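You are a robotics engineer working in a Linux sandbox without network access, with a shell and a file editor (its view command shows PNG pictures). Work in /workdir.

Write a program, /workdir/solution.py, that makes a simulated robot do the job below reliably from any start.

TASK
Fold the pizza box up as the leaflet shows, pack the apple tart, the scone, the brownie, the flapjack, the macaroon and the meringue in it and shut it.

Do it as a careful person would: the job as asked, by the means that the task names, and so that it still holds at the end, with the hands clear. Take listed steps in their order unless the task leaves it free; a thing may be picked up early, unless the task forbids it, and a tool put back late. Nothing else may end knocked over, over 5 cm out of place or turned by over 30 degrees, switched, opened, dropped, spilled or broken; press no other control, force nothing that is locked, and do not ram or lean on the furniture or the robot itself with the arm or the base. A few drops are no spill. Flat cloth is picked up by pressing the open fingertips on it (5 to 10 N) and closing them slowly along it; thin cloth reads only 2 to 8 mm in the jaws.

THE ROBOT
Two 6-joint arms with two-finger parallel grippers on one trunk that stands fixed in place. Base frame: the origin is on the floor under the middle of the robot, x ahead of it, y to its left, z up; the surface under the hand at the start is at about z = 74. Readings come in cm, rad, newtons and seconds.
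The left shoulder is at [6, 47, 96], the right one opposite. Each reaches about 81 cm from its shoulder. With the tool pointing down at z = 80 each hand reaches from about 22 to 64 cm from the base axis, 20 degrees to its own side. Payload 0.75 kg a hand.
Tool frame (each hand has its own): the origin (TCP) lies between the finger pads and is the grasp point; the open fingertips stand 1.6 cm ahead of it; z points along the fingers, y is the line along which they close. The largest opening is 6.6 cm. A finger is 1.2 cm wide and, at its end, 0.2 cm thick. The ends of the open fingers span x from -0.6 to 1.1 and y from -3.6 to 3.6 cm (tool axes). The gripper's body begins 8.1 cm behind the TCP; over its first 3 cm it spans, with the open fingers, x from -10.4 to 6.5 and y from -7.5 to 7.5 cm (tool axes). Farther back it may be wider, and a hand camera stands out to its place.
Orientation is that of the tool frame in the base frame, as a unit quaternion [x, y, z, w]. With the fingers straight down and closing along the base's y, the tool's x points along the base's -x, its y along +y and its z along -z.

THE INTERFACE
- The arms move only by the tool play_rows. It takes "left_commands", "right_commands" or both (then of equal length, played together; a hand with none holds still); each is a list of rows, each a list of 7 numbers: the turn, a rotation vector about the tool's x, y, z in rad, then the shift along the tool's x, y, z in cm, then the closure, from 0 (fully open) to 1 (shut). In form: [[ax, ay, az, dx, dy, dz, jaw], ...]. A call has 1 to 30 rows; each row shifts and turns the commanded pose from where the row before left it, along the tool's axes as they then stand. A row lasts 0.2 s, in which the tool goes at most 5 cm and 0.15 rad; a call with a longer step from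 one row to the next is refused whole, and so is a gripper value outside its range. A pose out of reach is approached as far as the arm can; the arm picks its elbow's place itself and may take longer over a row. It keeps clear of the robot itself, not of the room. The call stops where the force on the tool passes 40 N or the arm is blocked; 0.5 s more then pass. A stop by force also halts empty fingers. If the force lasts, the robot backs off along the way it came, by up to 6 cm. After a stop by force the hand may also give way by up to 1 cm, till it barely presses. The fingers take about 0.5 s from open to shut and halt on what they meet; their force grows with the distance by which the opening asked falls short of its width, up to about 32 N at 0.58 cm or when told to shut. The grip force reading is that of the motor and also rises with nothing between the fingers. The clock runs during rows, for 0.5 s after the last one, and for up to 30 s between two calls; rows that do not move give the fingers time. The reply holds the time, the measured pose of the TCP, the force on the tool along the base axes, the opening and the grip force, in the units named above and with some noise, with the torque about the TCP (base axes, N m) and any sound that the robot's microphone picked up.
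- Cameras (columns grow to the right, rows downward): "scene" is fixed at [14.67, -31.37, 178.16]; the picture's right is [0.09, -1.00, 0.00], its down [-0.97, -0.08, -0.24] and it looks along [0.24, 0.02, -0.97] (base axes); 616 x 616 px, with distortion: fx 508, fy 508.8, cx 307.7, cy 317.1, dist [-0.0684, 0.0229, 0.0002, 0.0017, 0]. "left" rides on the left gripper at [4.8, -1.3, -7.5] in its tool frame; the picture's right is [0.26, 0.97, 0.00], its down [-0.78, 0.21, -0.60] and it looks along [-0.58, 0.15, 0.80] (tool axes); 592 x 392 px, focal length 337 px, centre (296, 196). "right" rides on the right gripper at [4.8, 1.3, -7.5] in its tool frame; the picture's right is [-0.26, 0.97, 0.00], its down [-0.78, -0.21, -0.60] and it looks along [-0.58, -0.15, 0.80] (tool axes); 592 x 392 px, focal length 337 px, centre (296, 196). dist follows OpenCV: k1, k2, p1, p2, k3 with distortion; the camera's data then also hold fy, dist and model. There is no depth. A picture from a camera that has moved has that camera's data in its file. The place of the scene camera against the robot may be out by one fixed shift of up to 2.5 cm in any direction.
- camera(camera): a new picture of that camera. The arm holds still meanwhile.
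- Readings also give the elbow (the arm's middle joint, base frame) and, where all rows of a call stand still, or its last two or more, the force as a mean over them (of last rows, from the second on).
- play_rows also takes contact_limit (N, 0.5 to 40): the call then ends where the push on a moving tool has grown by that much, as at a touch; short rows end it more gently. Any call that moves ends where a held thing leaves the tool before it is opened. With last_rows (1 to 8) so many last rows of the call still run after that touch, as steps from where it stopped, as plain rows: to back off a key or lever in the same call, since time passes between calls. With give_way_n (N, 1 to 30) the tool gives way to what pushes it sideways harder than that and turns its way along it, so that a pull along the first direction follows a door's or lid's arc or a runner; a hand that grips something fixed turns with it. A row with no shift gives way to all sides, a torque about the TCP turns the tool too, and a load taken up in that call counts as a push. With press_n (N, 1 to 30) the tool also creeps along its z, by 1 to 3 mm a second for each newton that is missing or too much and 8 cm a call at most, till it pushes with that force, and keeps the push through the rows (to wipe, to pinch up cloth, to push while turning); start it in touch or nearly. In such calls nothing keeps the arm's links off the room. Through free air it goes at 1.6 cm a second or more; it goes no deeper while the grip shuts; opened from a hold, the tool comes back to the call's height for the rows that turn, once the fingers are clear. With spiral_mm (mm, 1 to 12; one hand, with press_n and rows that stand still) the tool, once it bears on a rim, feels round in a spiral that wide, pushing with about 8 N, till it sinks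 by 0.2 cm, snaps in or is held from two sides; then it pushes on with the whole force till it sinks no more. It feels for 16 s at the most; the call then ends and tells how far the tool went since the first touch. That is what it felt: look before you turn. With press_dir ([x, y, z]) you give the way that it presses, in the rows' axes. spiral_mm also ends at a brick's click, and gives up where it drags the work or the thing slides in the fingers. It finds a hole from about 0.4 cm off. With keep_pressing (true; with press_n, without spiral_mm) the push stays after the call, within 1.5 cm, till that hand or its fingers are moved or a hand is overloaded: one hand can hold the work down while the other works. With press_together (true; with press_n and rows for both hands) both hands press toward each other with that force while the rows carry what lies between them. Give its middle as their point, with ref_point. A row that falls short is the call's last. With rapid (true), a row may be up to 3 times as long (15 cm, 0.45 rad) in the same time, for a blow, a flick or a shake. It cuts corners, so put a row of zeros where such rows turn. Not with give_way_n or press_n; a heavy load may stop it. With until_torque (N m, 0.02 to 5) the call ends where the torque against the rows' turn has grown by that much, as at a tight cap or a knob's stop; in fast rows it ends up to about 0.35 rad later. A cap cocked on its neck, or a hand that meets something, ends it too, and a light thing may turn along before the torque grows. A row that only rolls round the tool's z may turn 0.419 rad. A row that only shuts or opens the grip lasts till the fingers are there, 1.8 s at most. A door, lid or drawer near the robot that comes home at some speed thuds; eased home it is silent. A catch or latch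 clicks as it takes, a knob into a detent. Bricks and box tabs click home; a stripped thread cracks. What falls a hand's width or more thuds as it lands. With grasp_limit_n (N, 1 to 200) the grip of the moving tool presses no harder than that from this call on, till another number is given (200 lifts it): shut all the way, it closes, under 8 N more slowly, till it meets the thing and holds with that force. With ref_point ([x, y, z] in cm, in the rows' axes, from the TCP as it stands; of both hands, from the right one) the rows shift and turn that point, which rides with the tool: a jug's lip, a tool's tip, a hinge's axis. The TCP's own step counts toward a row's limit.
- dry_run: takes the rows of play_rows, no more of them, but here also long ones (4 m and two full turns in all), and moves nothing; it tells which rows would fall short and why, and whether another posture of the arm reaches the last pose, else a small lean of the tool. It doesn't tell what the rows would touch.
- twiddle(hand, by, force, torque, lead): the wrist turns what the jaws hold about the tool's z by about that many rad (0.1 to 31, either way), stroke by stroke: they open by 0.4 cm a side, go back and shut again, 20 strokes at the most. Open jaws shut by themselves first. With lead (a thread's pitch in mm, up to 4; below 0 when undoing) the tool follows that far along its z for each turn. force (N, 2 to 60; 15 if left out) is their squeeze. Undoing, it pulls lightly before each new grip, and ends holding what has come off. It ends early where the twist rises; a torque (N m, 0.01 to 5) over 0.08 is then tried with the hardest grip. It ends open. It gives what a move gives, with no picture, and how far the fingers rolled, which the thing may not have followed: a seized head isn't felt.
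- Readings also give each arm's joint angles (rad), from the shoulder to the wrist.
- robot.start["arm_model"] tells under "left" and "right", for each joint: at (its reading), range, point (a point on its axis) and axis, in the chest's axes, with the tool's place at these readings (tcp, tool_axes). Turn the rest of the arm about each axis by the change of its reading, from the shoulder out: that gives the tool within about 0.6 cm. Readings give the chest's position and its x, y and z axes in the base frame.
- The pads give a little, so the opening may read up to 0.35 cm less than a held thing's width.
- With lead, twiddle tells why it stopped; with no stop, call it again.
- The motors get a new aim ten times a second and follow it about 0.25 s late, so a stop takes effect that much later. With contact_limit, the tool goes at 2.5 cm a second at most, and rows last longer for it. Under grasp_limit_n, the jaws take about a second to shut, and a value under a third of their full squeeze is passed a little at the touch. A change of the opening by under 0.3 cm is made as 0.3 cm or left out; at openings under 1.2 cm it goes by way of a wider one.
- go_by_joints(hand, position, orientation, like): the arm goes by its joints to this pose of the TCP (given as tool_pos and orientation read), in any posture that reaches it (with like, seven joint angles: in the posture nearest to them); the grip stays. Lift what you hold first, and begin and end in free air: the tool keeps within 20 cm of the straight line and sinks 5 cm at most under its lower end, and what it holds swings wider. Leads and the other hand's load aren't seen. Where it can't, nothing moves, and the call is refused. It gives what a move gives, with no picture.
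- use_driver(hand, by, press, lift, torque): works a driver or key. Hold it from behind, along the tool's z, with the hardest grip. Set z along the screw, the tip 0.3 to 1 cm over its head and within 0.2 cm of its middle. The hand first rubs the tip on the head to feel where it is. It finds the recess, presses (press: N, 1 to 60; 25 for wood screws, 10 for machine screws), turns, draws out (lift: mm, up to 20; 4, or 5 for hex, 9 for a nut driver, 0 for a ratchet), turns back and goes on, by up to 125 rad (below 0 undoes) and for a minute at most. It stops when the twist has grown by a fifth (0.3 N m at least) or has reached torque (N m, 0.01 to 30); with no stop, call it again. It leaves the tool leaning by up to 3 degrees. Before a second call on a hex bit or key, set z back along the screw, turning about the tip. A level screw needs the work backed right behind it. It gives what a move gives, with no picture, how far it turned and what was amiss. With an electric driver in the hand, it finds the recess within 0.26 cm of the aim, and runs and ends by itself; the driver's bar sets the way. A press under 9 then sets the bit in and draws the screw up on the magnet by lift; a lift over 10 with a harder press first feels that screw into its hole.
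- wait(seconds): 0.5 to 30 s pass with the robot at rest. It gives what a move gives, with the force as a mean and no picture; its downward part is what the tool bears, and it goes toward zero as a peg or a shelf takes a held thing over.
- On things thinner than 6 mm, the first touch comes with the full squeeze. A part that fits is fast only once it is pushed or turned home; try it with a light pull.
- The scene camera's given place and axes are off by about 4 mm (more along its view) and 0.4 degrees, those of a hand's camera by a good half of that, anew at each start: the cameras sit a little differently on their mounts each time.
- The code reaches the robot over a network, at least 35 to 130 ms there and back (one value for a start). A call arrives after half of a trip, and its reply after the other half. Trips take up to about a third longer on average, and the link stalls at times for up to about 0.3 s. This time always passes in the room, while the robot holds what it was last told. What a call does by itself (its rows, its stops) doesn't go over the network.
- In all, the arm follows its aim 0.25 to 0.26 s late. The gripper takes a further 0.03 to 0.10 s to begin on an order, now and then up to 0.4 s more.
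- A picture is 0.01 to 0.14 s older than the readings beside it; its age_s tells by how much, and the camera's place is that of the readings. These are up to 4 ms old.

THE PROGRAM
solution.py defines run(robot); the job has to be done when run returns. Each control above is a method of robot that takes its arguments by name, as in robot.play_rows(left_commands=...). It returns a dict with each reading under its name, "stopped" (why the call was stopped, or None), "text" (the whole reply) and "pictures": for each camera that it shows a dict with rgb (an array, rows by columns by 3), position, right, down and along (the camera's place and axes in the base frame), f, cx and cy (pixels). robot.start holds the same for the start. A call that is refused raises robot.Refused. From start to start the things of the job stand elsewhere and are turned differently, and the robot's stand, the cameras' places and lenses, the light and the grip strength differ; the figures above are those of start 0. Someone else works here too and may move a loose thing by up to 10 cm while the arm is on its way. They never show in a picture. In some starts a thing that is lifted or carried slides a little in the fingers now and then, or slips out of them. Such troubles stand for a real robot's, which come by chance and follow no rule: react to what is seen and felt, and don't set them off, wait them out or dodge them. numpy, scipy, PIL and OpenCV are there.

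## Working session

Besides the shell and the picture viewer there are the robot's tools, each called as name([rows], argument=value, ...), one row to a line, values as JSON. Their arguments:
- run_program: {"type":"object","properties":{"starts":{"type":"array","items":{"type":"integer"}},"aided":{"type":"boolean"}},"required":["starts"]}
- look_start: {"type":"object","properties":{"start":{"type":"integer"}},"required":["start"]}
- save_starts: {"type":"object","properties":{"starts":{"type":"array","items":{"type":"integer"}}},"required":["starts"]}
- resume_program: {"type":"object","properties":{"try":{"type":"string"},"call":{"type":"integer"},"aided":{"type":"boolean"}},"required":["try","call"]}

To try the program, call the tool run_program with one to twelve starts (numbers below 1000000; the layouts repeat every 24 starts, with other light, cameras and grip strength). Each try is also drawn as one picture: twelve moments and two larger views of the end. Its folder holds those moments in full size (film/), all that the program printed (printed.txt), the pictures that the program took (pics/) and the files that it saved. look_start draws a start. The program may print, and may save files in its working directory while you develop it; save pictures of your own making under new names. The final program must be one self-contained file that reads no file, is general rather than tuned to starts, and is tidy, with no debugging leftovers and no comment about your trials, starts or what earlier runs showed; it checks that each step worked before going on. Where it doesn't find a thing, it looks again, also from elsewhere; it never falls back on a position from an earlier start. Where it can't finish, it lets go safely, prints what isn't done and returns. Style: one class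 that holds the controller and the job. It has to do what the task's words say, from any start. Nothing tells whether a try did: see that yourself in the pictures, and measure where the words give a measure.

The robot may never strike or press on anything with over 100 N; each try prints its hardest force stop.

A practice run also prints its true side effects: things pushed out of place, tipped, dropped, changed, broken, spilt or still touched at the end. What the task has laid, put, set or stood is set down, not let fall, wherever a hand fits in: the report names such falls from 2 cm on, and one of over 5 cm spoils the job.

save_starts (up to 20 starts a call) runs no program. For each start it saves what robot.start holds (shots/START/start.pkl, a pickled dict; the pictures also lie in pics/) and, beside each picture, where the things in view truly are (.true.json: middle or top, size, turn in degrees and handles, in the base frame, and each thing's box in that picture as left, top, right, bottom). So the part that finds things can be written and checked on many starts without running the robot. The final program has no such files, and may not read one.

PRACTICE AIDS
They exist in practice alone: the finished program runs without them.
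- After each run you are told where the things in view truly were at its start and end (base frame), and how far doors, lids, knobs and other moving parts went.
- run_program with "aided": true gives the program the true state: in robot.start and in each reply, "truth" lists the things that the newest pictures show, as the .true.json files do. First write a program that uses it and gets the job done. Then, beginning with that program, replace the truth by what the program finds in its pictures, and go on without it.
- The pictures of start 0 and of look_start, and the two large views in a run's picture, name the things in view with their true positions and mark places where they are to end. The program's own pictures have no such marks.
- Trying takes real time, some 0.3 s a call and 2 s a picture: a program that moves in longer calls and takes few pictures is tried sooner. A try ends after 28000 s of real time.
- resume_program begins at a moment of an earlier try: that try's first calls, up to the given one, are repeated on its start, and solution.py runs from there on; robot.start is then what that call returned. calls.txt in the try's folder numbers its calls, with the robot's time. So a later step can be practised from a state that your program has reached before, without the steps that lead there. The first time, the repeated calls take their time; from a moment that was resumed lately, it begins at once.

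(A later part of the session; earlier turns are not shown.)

```bash
cd /workdir; cut -c1-140 runs/022_start9/printed.txt | head -100
```

```text
-- right side 0.0
6 down: op 6.58/0 F [-4  0 12] M [ 0.05 -0.42 -0.02] tips [-0.94  0.15  0.34][5.64 0.12 0.05] box 51.5,-33.4,176.1 
7 level -3.0: op 6.61/0 F [ 5  2 15] M [ 0.   -0.52 -0.04] tips [-0.93  0.14  0.33][5.67 0.11 0.03] box 51.5,-33.4,176.1 
8 level- 7.3: op 6.61/0 F [-1  0  4] M [-0.02  0.38  0.08] tips [-0.95  0.06  0.39][5.65 0.11 0.04] box 51.5,-33.4,176.1 
9 level+ 3.0: op 6.52/0 F [ 6  1 17] M [0.03 0.43 0.04] tips [-0.88  0.11  0.34][5.63 0.13 0.01] box 51.5,-33.4,176.1 
10 level+ -2.4: op 6.61/0 F [-4 -1  1] M [ 0.03 -0.06  0.05] tips [-1.3  -0.16  0.51][ 5.3  -0.13  0.23] box 51.5,-33.4,176.1 
11 near: op 6.30/3 F [ 2  1 28] M [-0.03 -1.    0.07] tips [-1.26 -0.17  0.29][ 5.03 -0.14  0.01] box 51.5,-33.4,176.2 
12 pinch: op 6.19/12 F [-6 -1 15] M [-0.02 -0.45  0.  ] tips [-1.23 -0.18  0.32][ 4.95 -0.15  0.03] box 51.5,-33.4,176.2 
13 rolled: op 5.32/0 F [ 0  2 23] M [-0.04 -0.75  0.13] tips [-1.2  -0.3   0.31][ 4.06 -0.24  1.1 ] box 51.4,-33.4,176.2 
15 off: op 6.33/0 F [-1 -1 -3] M [ 0.09 -0.1  -0.03] tips [-0.78 -0.06  3.59][ 5.45 -0.06  4.72] box 51.5,-33.4,176.2 
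-- right side 0.0
20 down: op 6.58/0 F [-2  0 10] M [-0.02 -0.2  -0.04] tips [-0.95  0.22  0.31][5.62 0.18 0.07] box 51.5,-33.4,176.2 
21 level -3.4: op 6.58/0 F [ 0  0 18] M [-0.03 -0.63 -0.02] tips [-0.94  0.22  0.3 ][5.63 0.18 0.06] box 51.5,-33.4,176.2 
22 level- 3.2: op 6.58/0 F [5 2 2] M [-0.01  0.09 -0.06] tips [-0.9   0.22  0.36][5.67 0.16 0.04] box 51.5,-33.4,176.2 
23 level+ -4.0: op 6.52/0 F [-8 -4 19] M [ 0.01 -0.65 -0.03] tips [-0.91  0.22  0.33][5.6  0.16 0.05] box 51.5,-33.4,176.2 
24 near: op 6.33/3 F [ 6  2 29] M [ 0.   -1.09  0.01] tips [-0.94  0.22  0.31][5.38 0.17 0.03] box 51.5,-33.4,176.4 
25 pinch: op 5.10/0 F [-2 -1  1] M [ 0.    0.02 -0.03] tips [-0.03  0.47  0.57][5.06 0.52 0.3 ] box 52.5,-33.5,175.2 
26 rolled: op 4.26/0 F [-2  2 25] M [-0.06 -0.55  0.14] tips [0.79 0.4  0.28][5.   0.53 0.91] box 52.9,-33.6,174.6 
28 off: op 5.32/0 F [ 0  0 -3] M [ 0.03 -0.07  0.  ] tips [1.39 0.76 3.76][6.64 0.8  4.66] box 53.1,-33.6,174.7 
-- right side 0.0
33 down: op 6.55/0 F [-2 -1 13] M [-0.06 -0.33 -0.04] tips [-1.03 -0.03  0.34][5.51 0.02 0.05] box 53.1,-33.6,174.8 
34 level -4.0: op 6.61/0 F [ 0  1 16] M [ 0.03 -0.63  0.01] tips [-1.03 -0.03  0.34][5.57 0.02 0.05] box 53.1,-33.6,174.8 
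35 level- 8.1: op 6.58/0 F [4 1 5] M [-0.01  0.35  0.03] tips [-0.99 -0.01  0.39][5.58 0.03 0.04] box 53.1,-33.6,174.8 
36 level+ 0.6: op 6.61/0 F [-4 -2 18] M [0.06 0.16 0.05] tips [-1.04 -0.02  0.34][5.56 0.03 0.01] box 53.1,-33.6,174.8 
37 level+ -4.3: op 6.61/0 F [-4 -1 16] M [-0.01 -0.64  0.05] tips [-1.04 -0.03  0.33][ 5.56 -0.    0.09] box 53.1,-33.6,174.8 
38 near: op 6.30/4 F [ 4  0 19] M [ 0.07 -0.8   0.08] tips [-1.02 -0.02  0.33][5.27 0.02 0.11] box 53.0,-33.6,174.8 
39 pinch: op 6.02/12 F [-7  1 23] M [ 0.06 -0.41 -0.09] tips [-1.05 -0.02  0.32][4.96 0.01 0.1 ] box 52.9,-33.6,174.9 
40 rolled: op 5.10/0 F [-1  2 18] M [-0.03 -0.54  0.04] tips [-1.03 -0.12  0.3 ][ 4.01 -0.06  1.12] box 52.9,-33.6,174.8 
42 off: op 6.13/0 F [-1 -1 -3] M [ 0.06 -0.08 -0.05] tips [-0.5   0.2   3.65][5.52 0.21 4.78] box 53.0,-33.6,174.6 
-- right side 0.0
47 down: op 6.55/0 F [-3 -2 18] M [-0.17 -0.45  0.  ] tips [-1.06  0.11  0.32][5.49 0.04 0.03] box 53.0,-33.6,174.6 
48 level -3.6: op 6.61/0 F [ 2  1 10] M [ 0.01 -0.42  0.03] tips [-1.05  0.1   0.32][5.56 0.03 0.03] box 53.0,-33.6,174.6 
49 level- 5.9: op 6.58/0 F [3 2 7] M [ 0.    0.36 -0.07] tips [-0.99  0.16  0.39][5.58 0.04 0.02] box 53.0,-33.6,174.6 
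50 level+ 0.5: op 6.61/0 F [-4 -4 16] M [-0.01  0.15  0.04] tips [-1.03  0.07  0.32][5.57 0.04 0.  ] box 53.0,-33.6,174.6 
51 level+ -4.5: op 6.61/0 F [ 1  2 15] M [ 0.03 -0.68  0.09] tips [-1.02  0.07  0.31][5.58 0.05 0.03] box 53.0,-33.6,174.6 
52 near: op 6.22/0 F [-1 -1 20] M [-0.03 -0.61  0.01] tips [-1.04  0.07  0.32][5.17 0.05 0.1 ] box 52.9,-33.6,174.6 
53 pinch: op 5.96/12 F [-7  0 24] M [ 0.06 -0.76 -0.03] tips [-1.    0.06  0.32][4.95 0.01 0.11] box 52.9,-33.6,174.9 
54 rolled: op 5.12/0 F [ 1  3 18] M [-0.03 -0.58  0.12] tips [-0.95 -0.04  0.31][ 4.1  -0.06  1.16] box 52.8,-33.6,174.9 
56 off: op 6.13/0 F [ 0  0 -1] M [ 0.04 -0.09 -0.01] tips [-0.6   0.05  3.96][ 5.43 -0.04  5.05] box 52.9,-33.6,174.8 
-- right side 0.0
61 down: op 6.58/0 F [-1  0 12] M [-0.07 -0.31  0.  ] tips [-0.93  0.08  0.33][5.65 0.08 0.07] box 52.9,-33.6,174.8 
62 level -3.8: op 6.61/0 F [ 0  0 10] M [ 0.02 -0.4  -0.03] tips [-0.93  0.09  0.33][5.68 0.09 0.06] box 52.9,-33.6,174.8 
63 level- 4.2: op 6.58/0 F [ 3  2 18] M [ 0.06  0.71 -0.07] tips [-0.92  0.1   0.34][5.65 0.1  0.  ] box 52.9,-33.6,174.8 
64 level+ -2.3: op 6.61/0 F [-3 -2  1] M [ 0.02 -0.07  0.05] tips [-1.01 -0.07  0.51][ 5.6  -0.03  0.22] box 52.9,-33.6,174.8 
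65 near: op 6.30/3 F [ 4  2 26] M [ 0.05 -1.01 -0.02] tips [-0.94 -0.04  0.3 ][ 5.35  0.03 -0.01] box 52.8,-33.6,174.6 
66 pinch: op 5.91/12 F [-6 -1 12] M [-0.05 -0.37  0.02] tips [-0.9  -0.08  0.34][ 5.01 -0.01  0.06] box 52.8,-33.6,174.8 
67 rolled: op 5.77/13 F [-7  0 30] M [-0.14 -1.03  0.05] tips [-0.88 -0.18  0.29][ 4.82 -0.09  1.19] box 52.8,-33.6,174.8 Rs=14
68 rolled: op 4.84/0 F [ 2  3 19] M [ 0.   -0.56  0.17] tips [-0.88 -0.25  0.31][ 3.65 -0.15  2.01] box 52.7,-33.6,174.8 
70 off: op 5.88/0 F [ 0 -1 -3] M [ 0.08 -0.08 -0.09] tips [-0.55  0.1   3.8 ][4.93 0.12 5.94] box 52.9,-33.6,174.6 
-- right side 0.0
75 down: op 6.55/0 F [-1  0 11] M [-0.08 -0.18 -0.01] tips [-1.05  0.09  0.32][5.49 0.1  0.03] box 52.9,-33.6,174.6 
76 level -3.8: op 6.55/0 F [-3  0 20] M [ 0.01 -0.7  -0.03] tips [-1.05  0.1   0.3 ][ 5.49  0.11 -0.  ] box 52.9,-33.6,174.6 
77 level- 7.5: op 6.55/0 F [4 1 5] M [ 0.03  0.31 -0.03] tips [-1.02  0.12  0.41][5.52 0.08 0.03] box 52.9,-33.6,174.6 
78 level+ -4.0: op 6.55/0 F [-4 -3 17] M [ 0.   -0.61  0.04] tips [-1.04  0.07  0.32][5.5  0.08 0.02] box 52.9,-33.6,174.6 
79 near: op 6.30/2 F [ 6  4 25] M [-0.07 -0.8   0.01] tips [-1.03  0.07  0.3 ][5.27 0.07 0.  ] box 52.8,-33.6,174.6 
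80 pinch: op 4.87/0 F [-4 -2  0] M [ 0.    0.06 -0.02] tips [0.23 0.12 0.53][5.09 0.19 0.22] box 54.0,-33.8,173.8 
81 rolled: op 3.84/0 F [-1  2 25] M [-0.07 -0.57  0.09] tips [0.85 0.18 0.28][4.65 0.29 0.81] box 54.3,-33.9,173.2 
83 off: op 4.84/0 F [ 0  0 -2] M [ 0.   -0.1   0.01] tips [1.41 0.32 3.76][6.18 0.39 4.56] box 54.4,-33.9,173.4 
-- right side -0.0
86 down: op 6.52/0 F [-3 -1 16] M [-0.09 -0.36 -0.01] tips [-0.89 -0.08  0.31][ 5.62 -0.02  0.06] box 54.4,-33.9,173.3 
87 level -2.5: op 6.58/0 F [ 1  0 14] M [-0.07 -0.37 -0.02] tips [-0.87 -0.09  0.31][ 5.7  -0.03  0.05] box 54.5,-33.9,173.3 
88 level- 7.9: op 6.58/0 F [4 0 4] M [-0.01  0.33 -0.01] tips [-0.88 -0.09  0.37][ 5.69 -0.05  0.03] box 54.5,-33.9,173.3 
89 level+ -4.1: op 6.50/0 F [-8 -2 20] M [-0.03 -0.68  0.01] tips [-0.9  -0.08  0.32][ 5.6  -0.04  0.04] box 54.5,-33.9,173.3 
90 near: op 6.30/3 F [ 6  4 26] M [-0.1  -0.83  0.01] tips [-0.9  -0.08  0.31][ 5.39 -0.    0.03] box 54.4,-33.9,173.3 
91 pinch: op 4.87/0 F [-3  0  0] M [-0.07  0.13 -0.04] tips [ 0.2  -0.05  0.35][5.06 0.01 0.12] box 55.0,-34.0,172.9 
92 rolled: op 3.84/0 F [-3  1 28] M [-0.08 -0.52  0.  ] tips [ 0.7  -0.13  0.27][ 4.5  -0.06  0.82] box 55.2,-34.0,172.8 
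94 off: op 4.87/0 F [-1  0 -2] M [ 0.01 -0.09  0.01] tips [0.82 0.05 3.64][5.62 0.12 4.46] box 55.3,-34.0,172.8 
96 astride: op 4.87/0 F [-3  0  1] M [-0.04  0.12  0.01] tips [1.22 3.76 2.42][5.99 3.79 1.43] box 55.3,-34.0,172.7 
97 gripped: op 0.00/25 F [-4 -1  1] M [ 0.   -0.06  0.04] tips [0.39 3.79 1.78][0.39 3.79 1.78] box 55.3,-34.0,172.8 
98 carried: op 0.00/25 F [ 2  0 -3] M [-0.03  0.12  0.01] tips [10.79 15.4   2.12][10.79 15.4   2.12] box 55.3,-34.0,172.8 
99 off: op 4.00/0 F [ 0  0 -3] M [ 0.02 -0.1  -0.01] tips [ 8.81 15.25  7.3 ][12.69 15.76  6.47] box 55.3,-34.0,172.8 
101 astride: op 5.01/0 F [-3 -2  2] M [-0.05  0.07 -0.04] tips [1.19 3.93 2.32][6.08 3.92 1.26] box 55.3,-34.0,172.7 
102 gripped: op 0.00/25 F [-2 -1  1] M [0.05 0.   0.  ] tips [0.24 3.94 1.85][0.24 3.94 1.85] box 55.3,-34.0,172.8 
103 carried: op 0.00/26 F [ 3  1 -1] M [-0.02  0.09  0.01] tips [10.63 15.3   1.82][10.63 15.3   1.82] box 55.3,-34.0,172.8 
104 off: op 4.00/0 F [-1  0 -3] M [ 0.   -0.12  0.04] tips [ 8.66 15.3   7.37][12.54 15.8   6.52] box 55.3,-34.0,172.8 
== mark carried at call 105, t=143.3
-- right side 0.0
110 down: op 6.58/0 F [1 0 4] M [ 0.    0.   -0.01] tips [-0.91  0.11  0.35][5.67 0.08 0.08] box 55.3,-34.0,172.8 
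111 level -4.1: op 6.61/0 F [-1 -1 15] M [ 0.01 -0.59  0.02] tips [-0.92  0.12  0.33][5.68 0.09 0.06] box 55.3,-34.0,172.8 
112 level- 5.3: op 6.58/0 F [ 4  1 10] M [ 0.04  0.45 -0.04] tips [-0.91  0.13  0.36][5.66 0.1  0.03] box 55.3,-34.0,172.8 
113 level+ -4.1: op 6.52/0 F [-7 -2 20] M [-0.08 -0.72  0.02] tips [-0.92  0.13  0.32][5.59 0.09 0.05] box 55.3,-34.0,172.8 
114 near: op 6.33/3 F [ 9  3 22] M [-0.04 -0.77  0.02] tips [-0.94  0.12  0.32][5.38 0.13 0.03] box 55.3,-34.0,172.7 
115 pinch: op 4.93/0 F [-3  0  1] M [ 0.01  0.05 -0.04] tips [0.12 0.13 0.5 ][5.04 0.19 0.24] box 56.1,-34.1,172.0 
116 rolled: op 3.89/0 F [-1  2 26] M [-0.05 -0.54  0.05] tips [0.74 0.04 0.28][4.58 0.08 0.85] box 56.3,-34.2,172.2 
118 off: op 4.93/0 F [ 0  0 -2] M [ 0.06 -0.09 -0.02] tips [0.96 0.13 3.65][5.82 0.13 4.48] box 56.4,-34.2,172.3 
-- right side 0.0
123 down: op 6.55/0 F [-1 -1 16] M [-0.13 -0.39 -0.03] tips [-0.83  0.08  0.32][5.72 0.09 0.06] box 56.4,-34.2,172.3 
124 level -4.7: op 6.58/0 F [-1  0 11] M [-0.01 -0.5  -0.05] tips [-0.83  0.07  0.32][5.75 0.09 0.08] box 56.4,-34.2,172.3 
125 level- 5.2: op 6.55/0 F [ 5  2 10] M [ 0.08  0.42 -0.05] tips [-0.77  0.12  0.38][5.77 0.12 0.04] box 56.4,-34.2,172.3 
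126 level+ -4.1: op 6.55/0 F [-6 -4 15] M [-0.05 -0.52 -0.01] tips [-0.8   0.05  0.32][5.74 0.09 0.02] box 56.4,-34.2,172.3 
127 near: op 6.33/4 F [ 6  3 20] M [ 0.08 -0.83  0.05] tips [-0.77  0.1   0.31][5.55 0.23 0.03] box 56.4,-34.2,172.2 
128 pinch: op 5.77/12 F [-14  -3  23] M [-0.02 -0.62  0.09] tips [-0.83  0.09  0.3 ][4.93 0.2  0.06] box 56.3,-34.2,172.3 
129 rolled: op 4.98/1 F [ 3  3 18] M [-0.04 -0.52  0.1 ] tips [-0.76  0.04  0.32][4.16 0.14 1.1 ] box 56.2,-34.2,172.3 
131 off: op 5.99/0 F [ 0 -1 -3] M [ 0.05 -0.08  0.03] tips [-0.38  0.43  3.83][5.51 0.39 4.9 ] box 56.3,-34.3,172.4 
-- right side 0.0
136 down: op 6.55/0 F [-1 -1 13] M [-0.08 -0.32  0.  ] tips [-0.86 -0.01  0.33][ 5.69 -0.02  0.07] box 56.3,-34.3,172.4 
137 level -2.4: op 6.55/0 F [ 0  1 16] M [-0.08 -0.37 -0.04] tips [-0.85  0.    0.33][ 5.69 -0.02  0.06] box 56.3,-34.3,172.4 
138 level- 5.4: op 6.58/0 F [1 1 6] M [0.01 0.32 0.03] tips [-0.88 -0.01  0.36][ 5.7  -0.02  0.04] box 56.3,-34.3,172.4 
139 level+ -3.9: op 6.55/0 F [-6 -3 18] M [-0.06 -0.62 -0.01] tips [-0.87 -0.02  0.32][ 5.68 -0.02  0.02] box 56.3,-34.3,172.4 
140 near: op 6.33/3 F [ 4  3 24] M [-0.02 -0.96  0.11] tips [-0.84  0.02  0.31][5.49 0.08 0.02] box 56.3,-34.3,172.4 
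```

```bash
cd /workdir; ls; ls runs; wc -l src/*.py; cat build.py
```

```text
build.py
dev
pics
runs
shots
solution.py
src
start0
tmp
003_start4
004_start5
005_start9
006_start9
007_start9
008_start9
009_start9
010_start9
011_start9
012_start9
013_start9
014_start9
015_start16
015_start4
015_start9
016_start0
017_start0
018_start4
019_start9
020_start9
021_start9
022_start9
  132 src/a_head.py
  127 src/b_ctrl.py
  220 src/c_job.py
   60 src/dev.py
  539 total
"""build.py experiment.py [run_dir mark]"""
import sys,glob,base64,pickle
src=''.join(open(f).read() for f in sorted(glob.glob('/workdir/src/[a-z]_*.py')))
if sys.argv[1]=='final':
    src+=open('/workdir/src/run.py').read()
else:
    st=None
    if len(sys.argv)>2:
        raw=open(glob.glob(f'/workdir/runs/{sys.argv[2]}*/mark_{sys.argv[3]}.pkl')[0],'rb').read(); st=base64.b64encode(raw).decode()
        print('resume call',pickle.loads(raw)[0])
    src+=open('/workdir/src/dev.py').read()+f'STATE={st!r}\n'+open(sys.argv[1]).read()
open('/workdir/solution.py','w').write(src); compile(src,'solution.py','exec')
```

```bash
cd /workdir; cat src/a_head.py src/b_ctrl.py
```

```text
"""Folds a pizza box from its flat blank, packs six pastries in it and shuts it."""
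import math

import cv2
import numpy as np
from scipy import ndimage
from scipy.spatial.transform import Rotation

TABLE = 74.0
CARD = 0.3
OPEN = 6.6              # widest opening of the jaws
TIP = 1.6               # the fingertips stand this far ahead of the TCP
X, Y, UP = np.eye(3)
DOWN = np.diag([-1.0, 1.0, -1.0])

FLAPS = {"right side": (9.65, 0, 0, 5.0), "left side": (-9.65, 0, 180, 5.0),
         "right lid wing": (9.24, 26.5, 0, 4.0), "left lid wing": (-9.24, 26.5, 180, 4.0),
         "lid flap": (0, 34.6, 90, 4.0), "inner wall": (0, -15.17, -90, 5.55)}

UPPER_ARM, FOREARM, HAND, ELBOW_OFFSET = 30.594, 30.0, 19.97, 0.1974
JOINT_RANGE = np.array([[-3.054, 3.054], [-1.815, 1.222], [0.035, 3.107],
                        [-3.054, 3.054], [-1.833, 2.199], [-3.054, 3.054]])
JOINT_LAG = np.array([1.5, 11.0, 7.0, 3.0, 3.0, 3.5]) * 1e-3    # rad by which friction holds each joint back
JOINT_GIVE = np.array([10.0, 3.2, 5.9, 12.0, 6.0, 15.0]) * 1e-3  # rad by which each yields to 1 N m
FLANGE = np.array([[0.0, 0, 1], [0, 1, 0], [-1, 0, 0]])


def vec(*values):
    return np.array(values, float)


def unit(v):
    return v / np.linalg.norm(v)


def sind(degrees):
    return math.sin(math.radians(degrees))


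def cosd(degrees):
    return math.cos(math.radians(degrees))


def spin(rotation_vector):
    return cv2.Rodrigues(np.asarray(rotation_vector, float))[0]


def turn(axis, degrees):
    return spin(axis * math.radians(degrees))


def rotvec(matrix):
    return Rotation.from_matrix(matrix).as_rotvec()


def wrap(degrees, period=360):
    return (degrees + period / 2) % period - period / 2


def heading(v):
    return math.degrees(math.atan2(v[1], v[0]))


def mirror(hand):
    return 1 if hand == "right" else -1


def shoulder(hand):
    return vec(6, -47 * mirror(hand), 96)


def forward_kinematics(q, hand):
    m, pitch = mirror(hand), q[1] + q[2] - math.pi / 2
    waist = spin(UP * m * q[0])
    wrist = shoulder(hand) + waist @ vec(UPPER_ARM * math.sin(q[1] + ELBOW_OFFSET) + FOREARM * math.cos(pitch), 0,
                                         UPPER_ARM * math.cos(q[1] + ELBOW_OFFSET) - FOREARM * math.sin(pitch))
    axes = waist @ spin(Y * pitch) @ spin(X * m * q[3]) @ spin(Y * q[4]) @ spin(X * m * q[5]) @ FLANGE
    return wrist + HAND * axes[:, 2], axes


def inverse_kinematics(place, axes, hand, near=None):
    """Joint angles for a tool pose, nearest to `near`; None where the wrist is out of reach."""
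    m, wrist = mirror(hand), place - HAND * axes[:, 2] - shoulder(hand)
    waist, radius, span = math.atan2(wrist[1], wrist[0]), math.hypot(*wrist[:2]), np.linalg.norm(wrist)
    if not 2 < span < UPPER_ARM + FOREARM - 1e-3:
        return None
    lean = math.atan2(radius, wrist[2]) - math.acos((UPPER_ARM ** 2 + span ** 2 - FOREARM ** 2) / (2 * UPPER_ARM * span))
    pitch = math.atan2(UPPER_ARM * math.cos(lean) - wrist[2], radius - UPPER_ARM * math.sin(lean))
    rest = (spin(UP * waist) @ spin(Y * pitch)).T @ axes @ FLANGE.T
    q = vec(m * waist, lean - ELBOW_OFFSET, pitch - lean + ELBOW_OFFSET + math.pi / 2,
            m * math.atan2(rest[1, 0], -rest[2, 0]), math.acos(np.clip(rest[0, 0], -1, 1)),
            m * math.atan2(rest[0, 1], rest[0, 2]))
    if near is None:
        return q
    postures = [q, q * vec(1, 1, 1, 1, -1, 1) + vec(0, 0, 0, math.pi, 0, math.pi)]
    for posture in postures:
        posture[[3, 5]] += 2 * math.pi * np.round((near - posture)[[3, 5]] / (2 * math.pi))
    return min(postures, key=lambda posture: np.abs(posture - near).sum())


def joint_margin(q):
    return -1.0 if q is None else float(np.minimum(q - JOINT_RANGE[:, 0], JOINT_RANGE[:, 1] - q).min())


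def gravity_sag(q):
    """How far the shoulder and the elbow come to rest below their command."""
    pitch = q[1] + q[2] - math.pi / 2
    from_elbow = FOREARM * math.cos(pitch) + 10 * math.cos(pitch + q[4])
    return vec(0, 4.5e-4 * (UPPER_ARM * math.sin(q[1] + ELBOW_OFFSET) + from_elbow), 2e-4 * from_elbow, 0, 0, 0)


def joint_strain(q, hand, push):
    """How far the joints yield when the fingertips push with this force (N)."""
    def work(angles):
        place, axes = forward_kinematics(angles, hand)
        return (place + TIP * axes[:, 2]) @ push / 100

    if not push.any():
        return np.zeros(6)
    return JOINT_GIVE * vec(*((work(q + 1e-4 * one) - work(q)) / 1e-4 for one in np.eye(6)))


def aim(place, axes, opening=None, push=0.0):
    """A waypoint: the pose of the TCP, the opening (None keeps it) and the fingertips' push (a number: downward)."""
    return place, axes, opening, -UP * push if np.isscalar(push) else push


class Unfinished(Exception):
    """A step of the job could not be done."""


class PizzaBoxJob:

    # ---------------------------------------------------------------- the arms

    def start_arms(self):
        self.reading = self.robot.start
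        self.closure = {"left": 0.0, "right": 0.0}
        self.drag = {hand: np.zeros(6) for hand in self.closure}     # which way each joint last moved
        self.goal, self.command, self.was = {}, {}, {hand: self.joints(hand) for hand in self.closure}
        for hand in self.closure:
            self.rebase(hand)

    def pose(self, hand="right"):
        return (np.array(self.reading[hand + "_tool_pos"], float),
                Rotation.from_quat(self.reading[hand + "_orientation"]).as_matrix())

    def joints(self, hand="right"):
        return np.delete(np.array(self.reading[hand + "_joint angles"], float), 2)

    def opening(self, hand="right"):
        return self.reading[hand + "_opening"]

    def force(self, hand="right"):
        return np.array(self.reading[hand + "_wrist_force"], float)

    def solve(self, place, axes, hand, near=None):
        q = inverse_kinematics(place, axes, hand, near)
        if q is None:
            raise Unfinished("a place is out of the arm's reach")
        return q

    def command_for(self, q, hand):
        """The pose to command so that the soft joints come to rest at q."""
        return forward_kinematics(q - gravity_sag(q) + JOINT_LAG * self.drag[hand], hand)

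    def rebase(self, hand):
        """Takes a free hand's measured pose as the start of its next move."""
        q = self.joints(hand)
        exact = inverse_kinematics(*self.pose(hand), hand, q)
        q = q if exact is None else exact
        told = inverse_kinematics(*self.command[hand], hand, q) if hand in self.command else None
        if told is not None:
            stood = np.abs(q - self.was[hand]) < 0.006
            self.drag[hand] = np.where(stood, np.clip((told + gravity_sag(q) - q) / JOINT_LAG, -1, 1), self.drag[hand])
        self.goal[hand] = (*self.pose(hand), np.zeros(3))
        self.command[hand] = self.command_for(q, hand)

    def feel(self, hand="right"):
        """Takes a loaded hand's measured pose and push as the start of its next loaded move."""
        q, push = self.solve(*self.pose(hand), hand, self.joints(hand)), -self.force(hand)
        self.goal[hand] = (*self.pose(hand), push)
        self.command[hand] = self.command_for(q + joint_strain(q, hand, push), hand)

    def move(self, *waypoints, hand="right", step=3.0, swing=6.5, loaded=False, **options):
        """Goes through the waypoints by at most step cm and swing degrees a row; tells whether nothing stopped it.

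        A loaded hand goes on from where it was told to be, a free one from where it is."""
        if not loaded:
            self.rebase(hand)
        (place, axes, push), sent, closure = self.goal[hand], self.command[hand], self.closure[hand]
        self.was[hand] = self.joints(hand)
        q = self.solve(place, axes, hand, self.was[hand])
        strained = q + joint_strain(q, hand, push)
        rows, states = [], []
        for to_place, to_axes, opening, to_push in waypoints:
            to_closure = closure if opening is None else float(np.clip(1 - opening / OPEN, 0, 1))
            twist = rotvec(axes.T @ to_axes)
            count = math.ceil(max(np.linalg.norm(to_place - place) / step, math.degrees(np.linalg.norm(twist)) / swing,
                                  np.linalg.norm(to_push - push) / 8, 0.5) - 1e-6)
            for part in np.arange(1, count + 1) / count:
                goal = place + (to_place - place) * part, axes @ spin(twist * part), push + (to_push - push) * part
                q, before = self.solve(*goal[:2], hand, q), strained
                strained = q + joint_strain(q, hand, goal[2])
                self.drag[hand] = np.clip(self.drag[hand] + (strained - before) / 0.003, -1, 1)
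                command, jaw = self.command_for(strained, hand), closure + (to_closure - closure) * part
                roll, way = rotvec(sent[1].T @ command[1]), command[0] - sent[0]
                pieces = math.ceil(max(np.linalg.norm(roll) / 0.148, np.linalg.norm(way) / 4.9, 1))
                for _ in range(pieces):
                    rows.append([float(v) for v in (*(roll / pieces), *(sent[1].T @ way / pieces), jaw)])
                    sent = sent[0] + way / pieces, sent[1] @ spin(roll / pieces)
                    states.append((goal, sent, jaw, self.drag[hand]))
            place, axes, push, closure = to_place, to_axes, to_push, to_closure
        for first in range(0, len(rows), 30):
            batch = rows[first:first + 30]
            self.reading = self.robot.play_rows(**{hand + "_commands": batch}, **options)
            self.goal[hand], self.command[hand], self.closure[hand], self.drag[hand] = states[first + len(batch) - 1]
            if self.reading["stopped"] or "out of reach" in self.reading["text"]:
                self.goal[hand], self.command[hand] = (*self.pose(hand), np.zeros(3)), self.pose(hand)
                self.drag[hand] = np.clip(gravity_sag(self.joints(hand)) / JOINT_LAG, -1, 1)
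                if self.closure[hand] < 1:
                    self.closure[hand] = float(np.clip(1 - self.opening(hand) / OPEN, 0, 1))
                return False
        return True

    def settle(self, place, axes, hand="right", opening=None, within=0.15, **options):
        """Goes to a pose in free air and corrects what the joints fall short by."""
        for _ in range(3):
            self.move(aim(place, axes, opening), hand=hand, **options)
            now, now_axes = self.pose(hand)
            tips = now + TIP * now_axes[:, 2] - place - TIP * axes[:, 2]
            if np.linalg.norm(tips) < within and np.linalg.norm(rotvec(now_axes.T @ axes)) < 0.015:
                return

    def shift(self, by, hand="right", opening=None, **options):
        place, axes = self.goal[hand][:2] if options.get("loaded") else self.pose(hand)
        return self.move(aim(place + by, axes, opening), hand=hand, **options)

    def grip(self, opening, hand="right", **options):
        place, axes, push = self.goal[hand]
        return self.move(aim(place, axes, opening, push), hand=hand, loaded=True, **options)

    def pause(self, seconds):
        self.reading = self.robot.wait(seconds=seconds)

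    def travel(self, place, axes, hand="right", opening=None, floor=9.5):
        """Goes to a pose through the air, by the joints, with the TCP at least floor cm over the table."""
        now, now_axes = self.pose(hand)
        start, end = (vec(*p[:2], max(p[2], TABLE + floor)) for p in (now, place))
        first, last = self.solve(start, now_axes, hand, self.joints(hand)), self.solve(end, axes, hand)
        way = [aim(start, now_axes)] if start[2] > now[2] + 0.1 else []
        count = math.ceil(max(np.abs(last - first).max() / 0.11, np.linalg.norm(end - start) / 3.5, 1))
        for part in np.arange(1, count + 1) / count:
            on_way, way_axes = forward_kinematics(first + (last - first) * part, hand)
            on_way[2] = max(on_way[2], TABLE + floor)
            way.append(aim(on_way, way_axes, opening))
        if end[2] > place[2]:
            way.append(aim(place, axes, opening))
        return self.move(*way, hand=hand, step=4.0, swing=7.5)
```

```bash
cd /workdir; cat src/c_job.py src/dev.py; cat tmp/e.py
```

```text
    def __init__(self, robot):
        self.robot = robot
        self.start_arms()

    # ---------------------------------------------------------------- folding

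    def at(self, x, y, z=0.0):
        return self.centre + turn(UP, self.yaw) @ vec(x, y, z)

    def crease(self, name):
        """A point of a flap's crease on the table, the way out along the flat flap, and the flap's width."""
        x, y, out, width = FLAPS[name]
        self.origin = vec(x, y, 0)
        return self.at(x, y), turn(UP, self.yaw + out) @ X, width

    def stance(self, hinge, out, least, most):
        """The hand's axes across a crease that keep the joints off their limits while it rolls from least to most.

        Also tells which finger is the outer one, how far the tip's corner hangs down and how far the roll can go."""
        axis, best = np.cross(out, UP), None
        for lean in (0, 8, -8, 16, -16, 24, -24):
            for outer in (1, -1):
                axes = turn(out, lean) @ np.column_stack([np.cross(UP, outer * out), outer * out, -UP])
                q, worst, reached = None, 0.25, least
                for roll in np.linspace(least, most, 16):
                    rolled = turn(axis, roll) @ axes
                    q = inverse_kinematics(hinge + 2 * rolled[:, 1] * outer - 0.5 * rolled[:, 2], rolled, "right", q)
                    if joint_margin(q) < 0.08:
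                        break
                    worst, reached = min(worst, joint_margin(q), abs(q[4]) - 0.08), roll
                score = reached / 50 + worst - abs(lean) * 1e-3
                if best is None or score > best[0]:
                    best = score, axes, outer, max(0.6 * axes[2, 0], -1.1 * axes[2, 0]), reached
        return best[1:]

    def finger_aim(self, tip, axes, finger, opening, push=0.0, closing=None):
        """The waypoint that puts one fingertip (or with 0 their middle) at tip."""
        return aim(tip - axes @ vec(0, finger * opening / 2, TIP), axes, opening if closing is None else closing, push)

    def persist(self, *waypoints, **options):
        """A loaded move that goes on where it is cut short only because the card has shifted in the jaws."""
        if self.move(*waypoints, loaded=True, **options):
            return True
        if "left the tool" not in (self.reading["stopped"] or ""):
            return False
        place, axes = self.pose()
        gaps = [np.linalg.norm(w[0] - place) + 5 * np.linalg.norm(rotvec(axes.T @ w[1])) for w in waypoints]
        return self.move(*waypoints[int(np.argmin(gaps)):], loaded=True, **options)

    def straddle(self, name, angle, inset, most):
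        """Stands one fingertip inside a crease and the other beyond the flap's edge.

        Returns the way out, which finger is the outer one, the opening that meets the edge and the reachable roll."""
        hinge, out, width = self.crease(name)
        axes, outer, heel, most = self.stance(hinge, out, -3, most)
        edge = width * cosd(angle) + CARD / 2 * sind(angle)
        inset = min(inset, OPEN - 0.5 - edge)
        wide, axes = min(OPEN, inset + edge + 1.0), turn(np.cross(out, UP), -2.3 if angle < 14 else 0) @ axes
        tip = hinge - out * inset + UP * (CARD + heel)
        above = self.finger_aim(tip + UP * (width * sind(angle) + 0.6), axes, -outer, wide)
        self.travel(above[0] + UP, axes, opening=wide)
        self.settle(*above[:2], within=0.12)
        self.move(self.finger_aim(tip + 0.4 * UP, axes, -outer, wide), self.finger_aim(tip, axes, -outer, wide, 5), step=0.8)
        self.tell('down')
        return out, outer, inset + edge, most

    def pivot(self, out, outer, press, roll=0.0, opening=None, closing=None, brace=0.0, slide=0.0, finger=-1, **options):
        """Rolls the hand and changes its opening about a fingertip that stays pressed where it is."""
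        self.feel()
        (place, axes), now = self.pose(), self.opening()
        toe = vec(0.6 * -np.sign(axes[2, 0]) * min(1, abs(axes[2, 0]) * 10), 0, 0)
        tip = place + axes @ (toe + vec(0, finger * outer * now / 2, TIP))
        to, start, push = now if opening is None else opening, self.goal["right"][2], -UP * press - out * brace
        count = math.ceil(max(abs(roll) / 4, abs(to - now) / 0.4, 1))
        way = []
        for part in np.arange(1, count + 1) / count:
            rolled, wide = turn(np.cross(out, UP), roll * part) @ axes, now + (to - now) * part
            goal = self.finger_aim(tip + out * slide * part - rolled @ toe, rolled, finger * outer, wide,
                                   start + (push - start) * min(1, 2 * part if count > 1 else 1), closing)
            way.append(goal if opening is not None or closing is not None else aim(*goal[:2], None, goal[3]))
        return self.persist(*way, **options)

    def bearing(self, out):
        """How far out from the TCP (cm) the table's push on the fingertips acts."""
        force, moment = self.force(), np.array(self.reading["right_moment"])
        return (100 * moment @ np.cross(out, UP) - TIP * force @ out) / max(force[2], 5.0)

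    def level_tips(self, out, outer):
        """Rolls the hand until the inner tip bears the push and the outer one only just clears the table."""
        self.pivot(out, outer, 14)
        self.tell(f'level {self.bearing(out):.1f}')
        limit = -0.3 * self.opening()
        for _ in range(8):
            if self.bearing(out) > limit:
                break
            self.pivot(out, outer, 14, roll=-0.9, finger=0)
            self.tell(f'level- {self.bearing(out):.1f}')
        for _ in range(10):
            if self.bearing(out) < limit:
                break
            self.pivot(out, outer, 14, roll=0.7, finger=0)
            self.tell(f'level+ {self.bearing(out):.1f}')

    def prise(self, name, angle):
        """Lifts a flat or low flap by pinching its edge and rolling the hand, which leaves it standing higher."""
        out, outer, reach, most = self.straddle(name, angle, 1.7, 22 if angle < 3.5 else 52)
        if angle < 14:
            self.level_tips(out, outer)
        self.pivot(out, outer, 22, opening=reach + 0.1)
        self.tell('near')
        self.pivot(out, outer, 24, closing=reach - 1.2, brace=5, grasp_limit_n=14)
        self.tell('pinch')
        steps = math.ceil(most / 12)
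        for _ in range(steps):
            self.pivot(out, outer, 23, roll=(most + 2) / steps, closing=self.opening() - 1.0, brace=6)
            self.tell('rolled')
            if self.reading["right_gripper_force"] < 6:
                break
        else:
            self.pause(4)
        self.pivot(out, outer, 3, opening=min(OPEN, self.opening() + 1.0), grasp_limit_n=200)
        self.shift(4 * UP, step=1.5)
        self.tell('off')

    def stand_up(self, name, angle):
        """Closes the jaws on a half-raised flap, which stands it up."""
        out, outer, reach, most = self.straddle(name, angle, 0.75, 18)
        self.pivot(out, outer, 10, opening=0.4, slide=0.5)
        self.tell('closed')
        self.pivot(out, outer, 3, roll=most, closing=0)
        self.tell('rolled')
        self.pause(8)
        self.pivot(out, outer, 3, roll=-most, closing=0)
        self.pivot(out, outer, 0, opening=3.5)
        self.shift(6 * UP, step=1.5)
        self.tell('off')

    def take_flap(self, name, angle, most, along=0.0):
        """Grips a standing flap by its faces. Returns a function that gives waypoints about its crease."""
        hinge, out, width = self.crease(name)
        axis = np.cross(out, UP)
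        hinge = hinge + UP * CARD / 2 + turn(UP, self.yaw) @ Y * along
        first = max(angle, 78)
        axes, outer, heel, most = self.stance(hinge, out, first - 90, most - 90)
        grip = 2.1 if angle > 64 else 1.7

        def holding(fold, opening, radius=grip):
            rolled = turn(axis, fold - 90)
            return self.finger_aim(hinge + rolled @ UP * (radius + heel), rolled @ axes, 0, opening)

        off = out * 3.2 * sind(first - angle)
        above, astride = holding(first, 5, width + 1), holding(first, 5)
        self.travel(above[0] + off, above[1], opening=5)
        self.move(aim(astride[0] + off, astride[1]), step=1.5)
        self.tell('astride')
        self.persist(holding(first, 2.5), holding(first, 0), holding(first, 0), grasp_limit_n=200)
        self.tell('gripped')
        return holding, first, most + 90

    def bend(self, name, angle, to, hold=12):
        """Takes a standing flap by its faces and turns it about its crease."""
        holding, first, to = self.take_flap(name, angle, to)
        self.persist(*(holding(fold, 0) for fold in np.linspace(first, to, 14)[1:]))
        self.tell(f'bent {to}')
        self.pause(hold)
        self.tell('held')
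        rest = 0.68 * (to - 14)
        self.persist(*(holding(fold, 0) for fold in np.linspace(to, rest, 12)[1:]))
        self.move(holding(rest, 3), holding(rest, 3), holding(rest, 3, 6.5), loaded=True, step=1.5)
        self.tell('off')

    def carry(self, name, angle, x, y, yaw):
        """Slides the box to a place by one of its standing sides."""
        holding, first, _ = self.take_flap(name, angle, 90, along=4.0)
        place, axes = holding(first, 0)[:2]
        change, goal, way = wrap(yaw - self.yaw), vec(x, y, TABLE), []
        for part in np.linspace(0, 1, 5)[1:]:
            turned = turn(UP, change * part)
            way.append(aim(self.centre + (goal - self.centre) * part + turned @ (place - self.centre), turned @ axes, 0))
        self.persist(*way, step=1.0, swing=2.5)
        self.tell('carried')
        self.move(aim(*way[-1][:2], 4), aim(*way[-1][:2], 4), aim(way[-1][0] + 5 * UP, way[-1][1], 4), loaded=True, step=1.5)
        self.tell('off')

    def fold_ear(self, name, angle, to, hold=10):
        """Takes an ear by its faces and swings it in about its upright crease."""
        side, end = (1 if "right" in name else -1), (1 if "back" in name else -1)
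        self.origin = vec(9.65 * side, 9.82 * end, 0)
        lean = self.angles["right side" if side > 0 else "left side"]
        box = turn(UP, self.yaw)
        up = box @ vec(side * cosd(lean), 0, sind(lean))
        hinge, along = self.at(9.65 * side, 9.82 * end, CARD / 2), box @ Y * end

        def holding(fold, opening, finger, height=2.2):
            reach = turn(up, fold * side * end) @ along
            axes = np.column_stack([finger * reach, np.cross(-up, finger * reach), -up])
            return self.finger_aim(hinge + reach * 3.3 + up * height, axes, 0, opening)

        def margin(finger):
            return min(joint_margin(inverse_kinematics(*holding(f, 0, finger)[:2], "right", near)) for f in folds
                       for near in [inverse_kinematics(*holding((angle + to) / 2, 0, finger)[:2], "right")])

        folds = np.linspace(angle, to, 24)
        finger = max((1, -1), key=margin)
        print('   finger', finger, margin(1), margin(-1))
        self.travel(*holding(angle, 3, finger, 6)[:2], opening=3)
        self.move(holding(angle, 3, finger), step=1.5)
        self.tell('astride')
        self.grip(0, grasp_limit_n=200)
        self.tell('gripped')
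        for chunk in np.array_split(folds[1:], 4):
            self.persist(*(holding(f, 0, finger) for f in chunk))
            self.tell(f'ear {chunk[-1]:.0f}')
        self.pause(hold)
        rest = 0.68 * (to - 14)
        self.persist(*(holding(f, 0, finger) for f in np.linspace(to, rest, 10)[1:]))
        self.tell('back')
        self.move(holding(rest, 2.5, finger), holding(rest, 2.5, finger), holding(rest, 2.5, finger, 6.5), loaded=True, step=1.5)
        self.tell('off')


# ======================================================= development harness
import pickle, base64, time
np.set_printoptions(precision=2, suppress=True, linewidth=220)
class Spy:
    def __init__(s, robot, n):
        s.r=robot; s.start=robot.start; s.Refused=robot.Refused; s.n=n; s.truth={}; s.fresh=[]; s.note(robot.start)
    def note(s, r):
        if r.get('truth'):
            s.fresh=[t['name'] for t in r['truth']]
            for t in r['truth']: s.truth[t['name']]=t
        return r
    def __getattr__(s, k):
        def f(**kw):
            r=getattr(s.r,k)(**kw); s.n+=1
            if r.get('stopped'): print(f'  [{s.n}] STOP', r['stopped'][:150])
            for l in r['text'].split('\n'):
                if 'out of reach' in l or 'sound' in l or 'hear' in l or 'click' in l or 'thud' in l: print(f'  [{s.n}] !!', l[:200])
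            return s.note(r)
        return f
SHORT={'right side':'Rs','left side':'Ls','front wall':'Fw','wall top':'Wt','inner wall':'Iw','right front ear':'Rfe','left front ear':'Lfe','right back ear':'Rbe','left back ear':'Lbe','back wall':'Bw','lid':'Lid','right lid wing':'Rw','left lid wing':'Lw','lid flap':'Fl'}
class Dev(PizzaBoxJob):
    def true_box(s):
        T=s.robot.truth; b=T['pizza box']; c=vec(*b['centre'][:2],TABLE); yaw=b['yaw']
        P={'right side':(9.65,0),'left side':(-9.65,0),'front wall':(0,-10.17),'back wall':(0,10.16)}
        pr=[(vec(*P[k],0),vec(*T['pizza box '+k]['pivot'][:2],TABLE)) for k in P if 'pizza box '+k in s.robot.fresh]+[(vec(0,0,0),c)]
        if len(pr)>2:
            a=np.array([p[0] for p in pr]); w=np.array([p[1] for p in pr]); a0,w0=a.mean(0),w.mean(0); a=a-a0; w=w-w0
            yaw=math.degrees(math.atan2((a[:,0]*w[:,1]-a[:,1]*w[:,0]).sum(),(a[:,:2]*w[:,:2]).sum())); c=w0-turn(UP,yaw)@a0
        return c,yaw
    def observe(s):
        s.centre,s.yaw=s.true_box(); s.angles=s.true_angles()
    def true_angles(s): return {k[10:]:t['now'] for k,t in s.robot.truth.items() if 'now' in t}
    def tell(s,tag='',hand='right'):
        origin=getattr(s,'origin',None)
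        p,R=s.pose(hand); o=s.opening(hand); txt=''
        if s.robot.truth:
            c,yaw=s.true_box(); B=turn(UP,yaw); b=s.robot.truth['pizza box']
            tips=[B.T@(p+R@vec(0,k*o/2,TIP)-c)-(0 if origin is None else origin) for k in (-1,1)]
            txt=f"tips {tips[0]}{tips[1]} box {c[0]:.1f},{c[1]:.1f},{yaw%360:.1f}"+(f" z{b['centre'][2]} t{b['tilt']}" if b['tilt'] or b['centre'][2]>74.2 else '')+' '+' '.join(f"{SHORT[k]}={v:.0f}" for k,v in s.true_angles().items() if abs(v)>1.5 and 'pizza box '+k in s.robot.fresh)
        r=s.reading
        print(f"{s.robot.n} {tag}: op {o:.2f}/{r[hand+'_gripper_force']:.0f} F {np.round(r[hand+'_wrist_force']).astype(int)} M {np.array(r[hand+'_moment'])} {txt}")
    def mark(s,name):
        s.pause(0.5)
        st={k:v for k,v in s.__dict__.items() if k not in ('robot','reading') and not k.startswith('_')}
        pickle.dump((s.robot.n,st,s.robot.truth),open(f'mark_{name}.pkl','wb')); print(f'== mark {name} at call {s.robot.n}, t={s.reading["time"]}')
def stand(d,name,target=90,most=139):
    for k in range(7):
        d.observe(); a=d.angles.get(name,0); print('--',name,a)
        if a<28: d.prise(name,a)
        elif a<50: d.stand_up(name,a)
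        elif a<target-3: d.bend(name,a,most); return
        else: break
def survey(d):
    d.travel(vec(24,-76,104),turn(UP,-60)@DOWN); d.robot.camera(camera='scene')
def make(robot):
    if STATE is None: return Dev(Spy(robot,0))
    n,st,truth=pickle.loads(base64.b64decode(STATE)); spy=Spy(robot,n); spy.truth={**truth,**spy.truth}
    d=Dev(spy); d.__dict__.update(st); return d
def place(d,x=43,y=-43,name='right side'):
    for i in range(2):
        d.observe()
        if np.linalg.norm(d.centre[:2]-(x,y))<2 and abs(wrap(d.yaw-180))<4: return
        d.carry(name,d.angles[name],x,y,180)
def run(robot):
    d=make(robot); survey(d); d.observe()
    order=['right side','left side'] if d.centre[0]>43 else ['left side','right side']
    stand(d,order[0],55); place(d,name=order[0]); d.mark('carried')
    stand(d,order[0]); stand(d,order[1]); place(d); d.mark('sides')
    d.observe(); d.fold_ear('right front ear',0,140); d.mark('ear')
```

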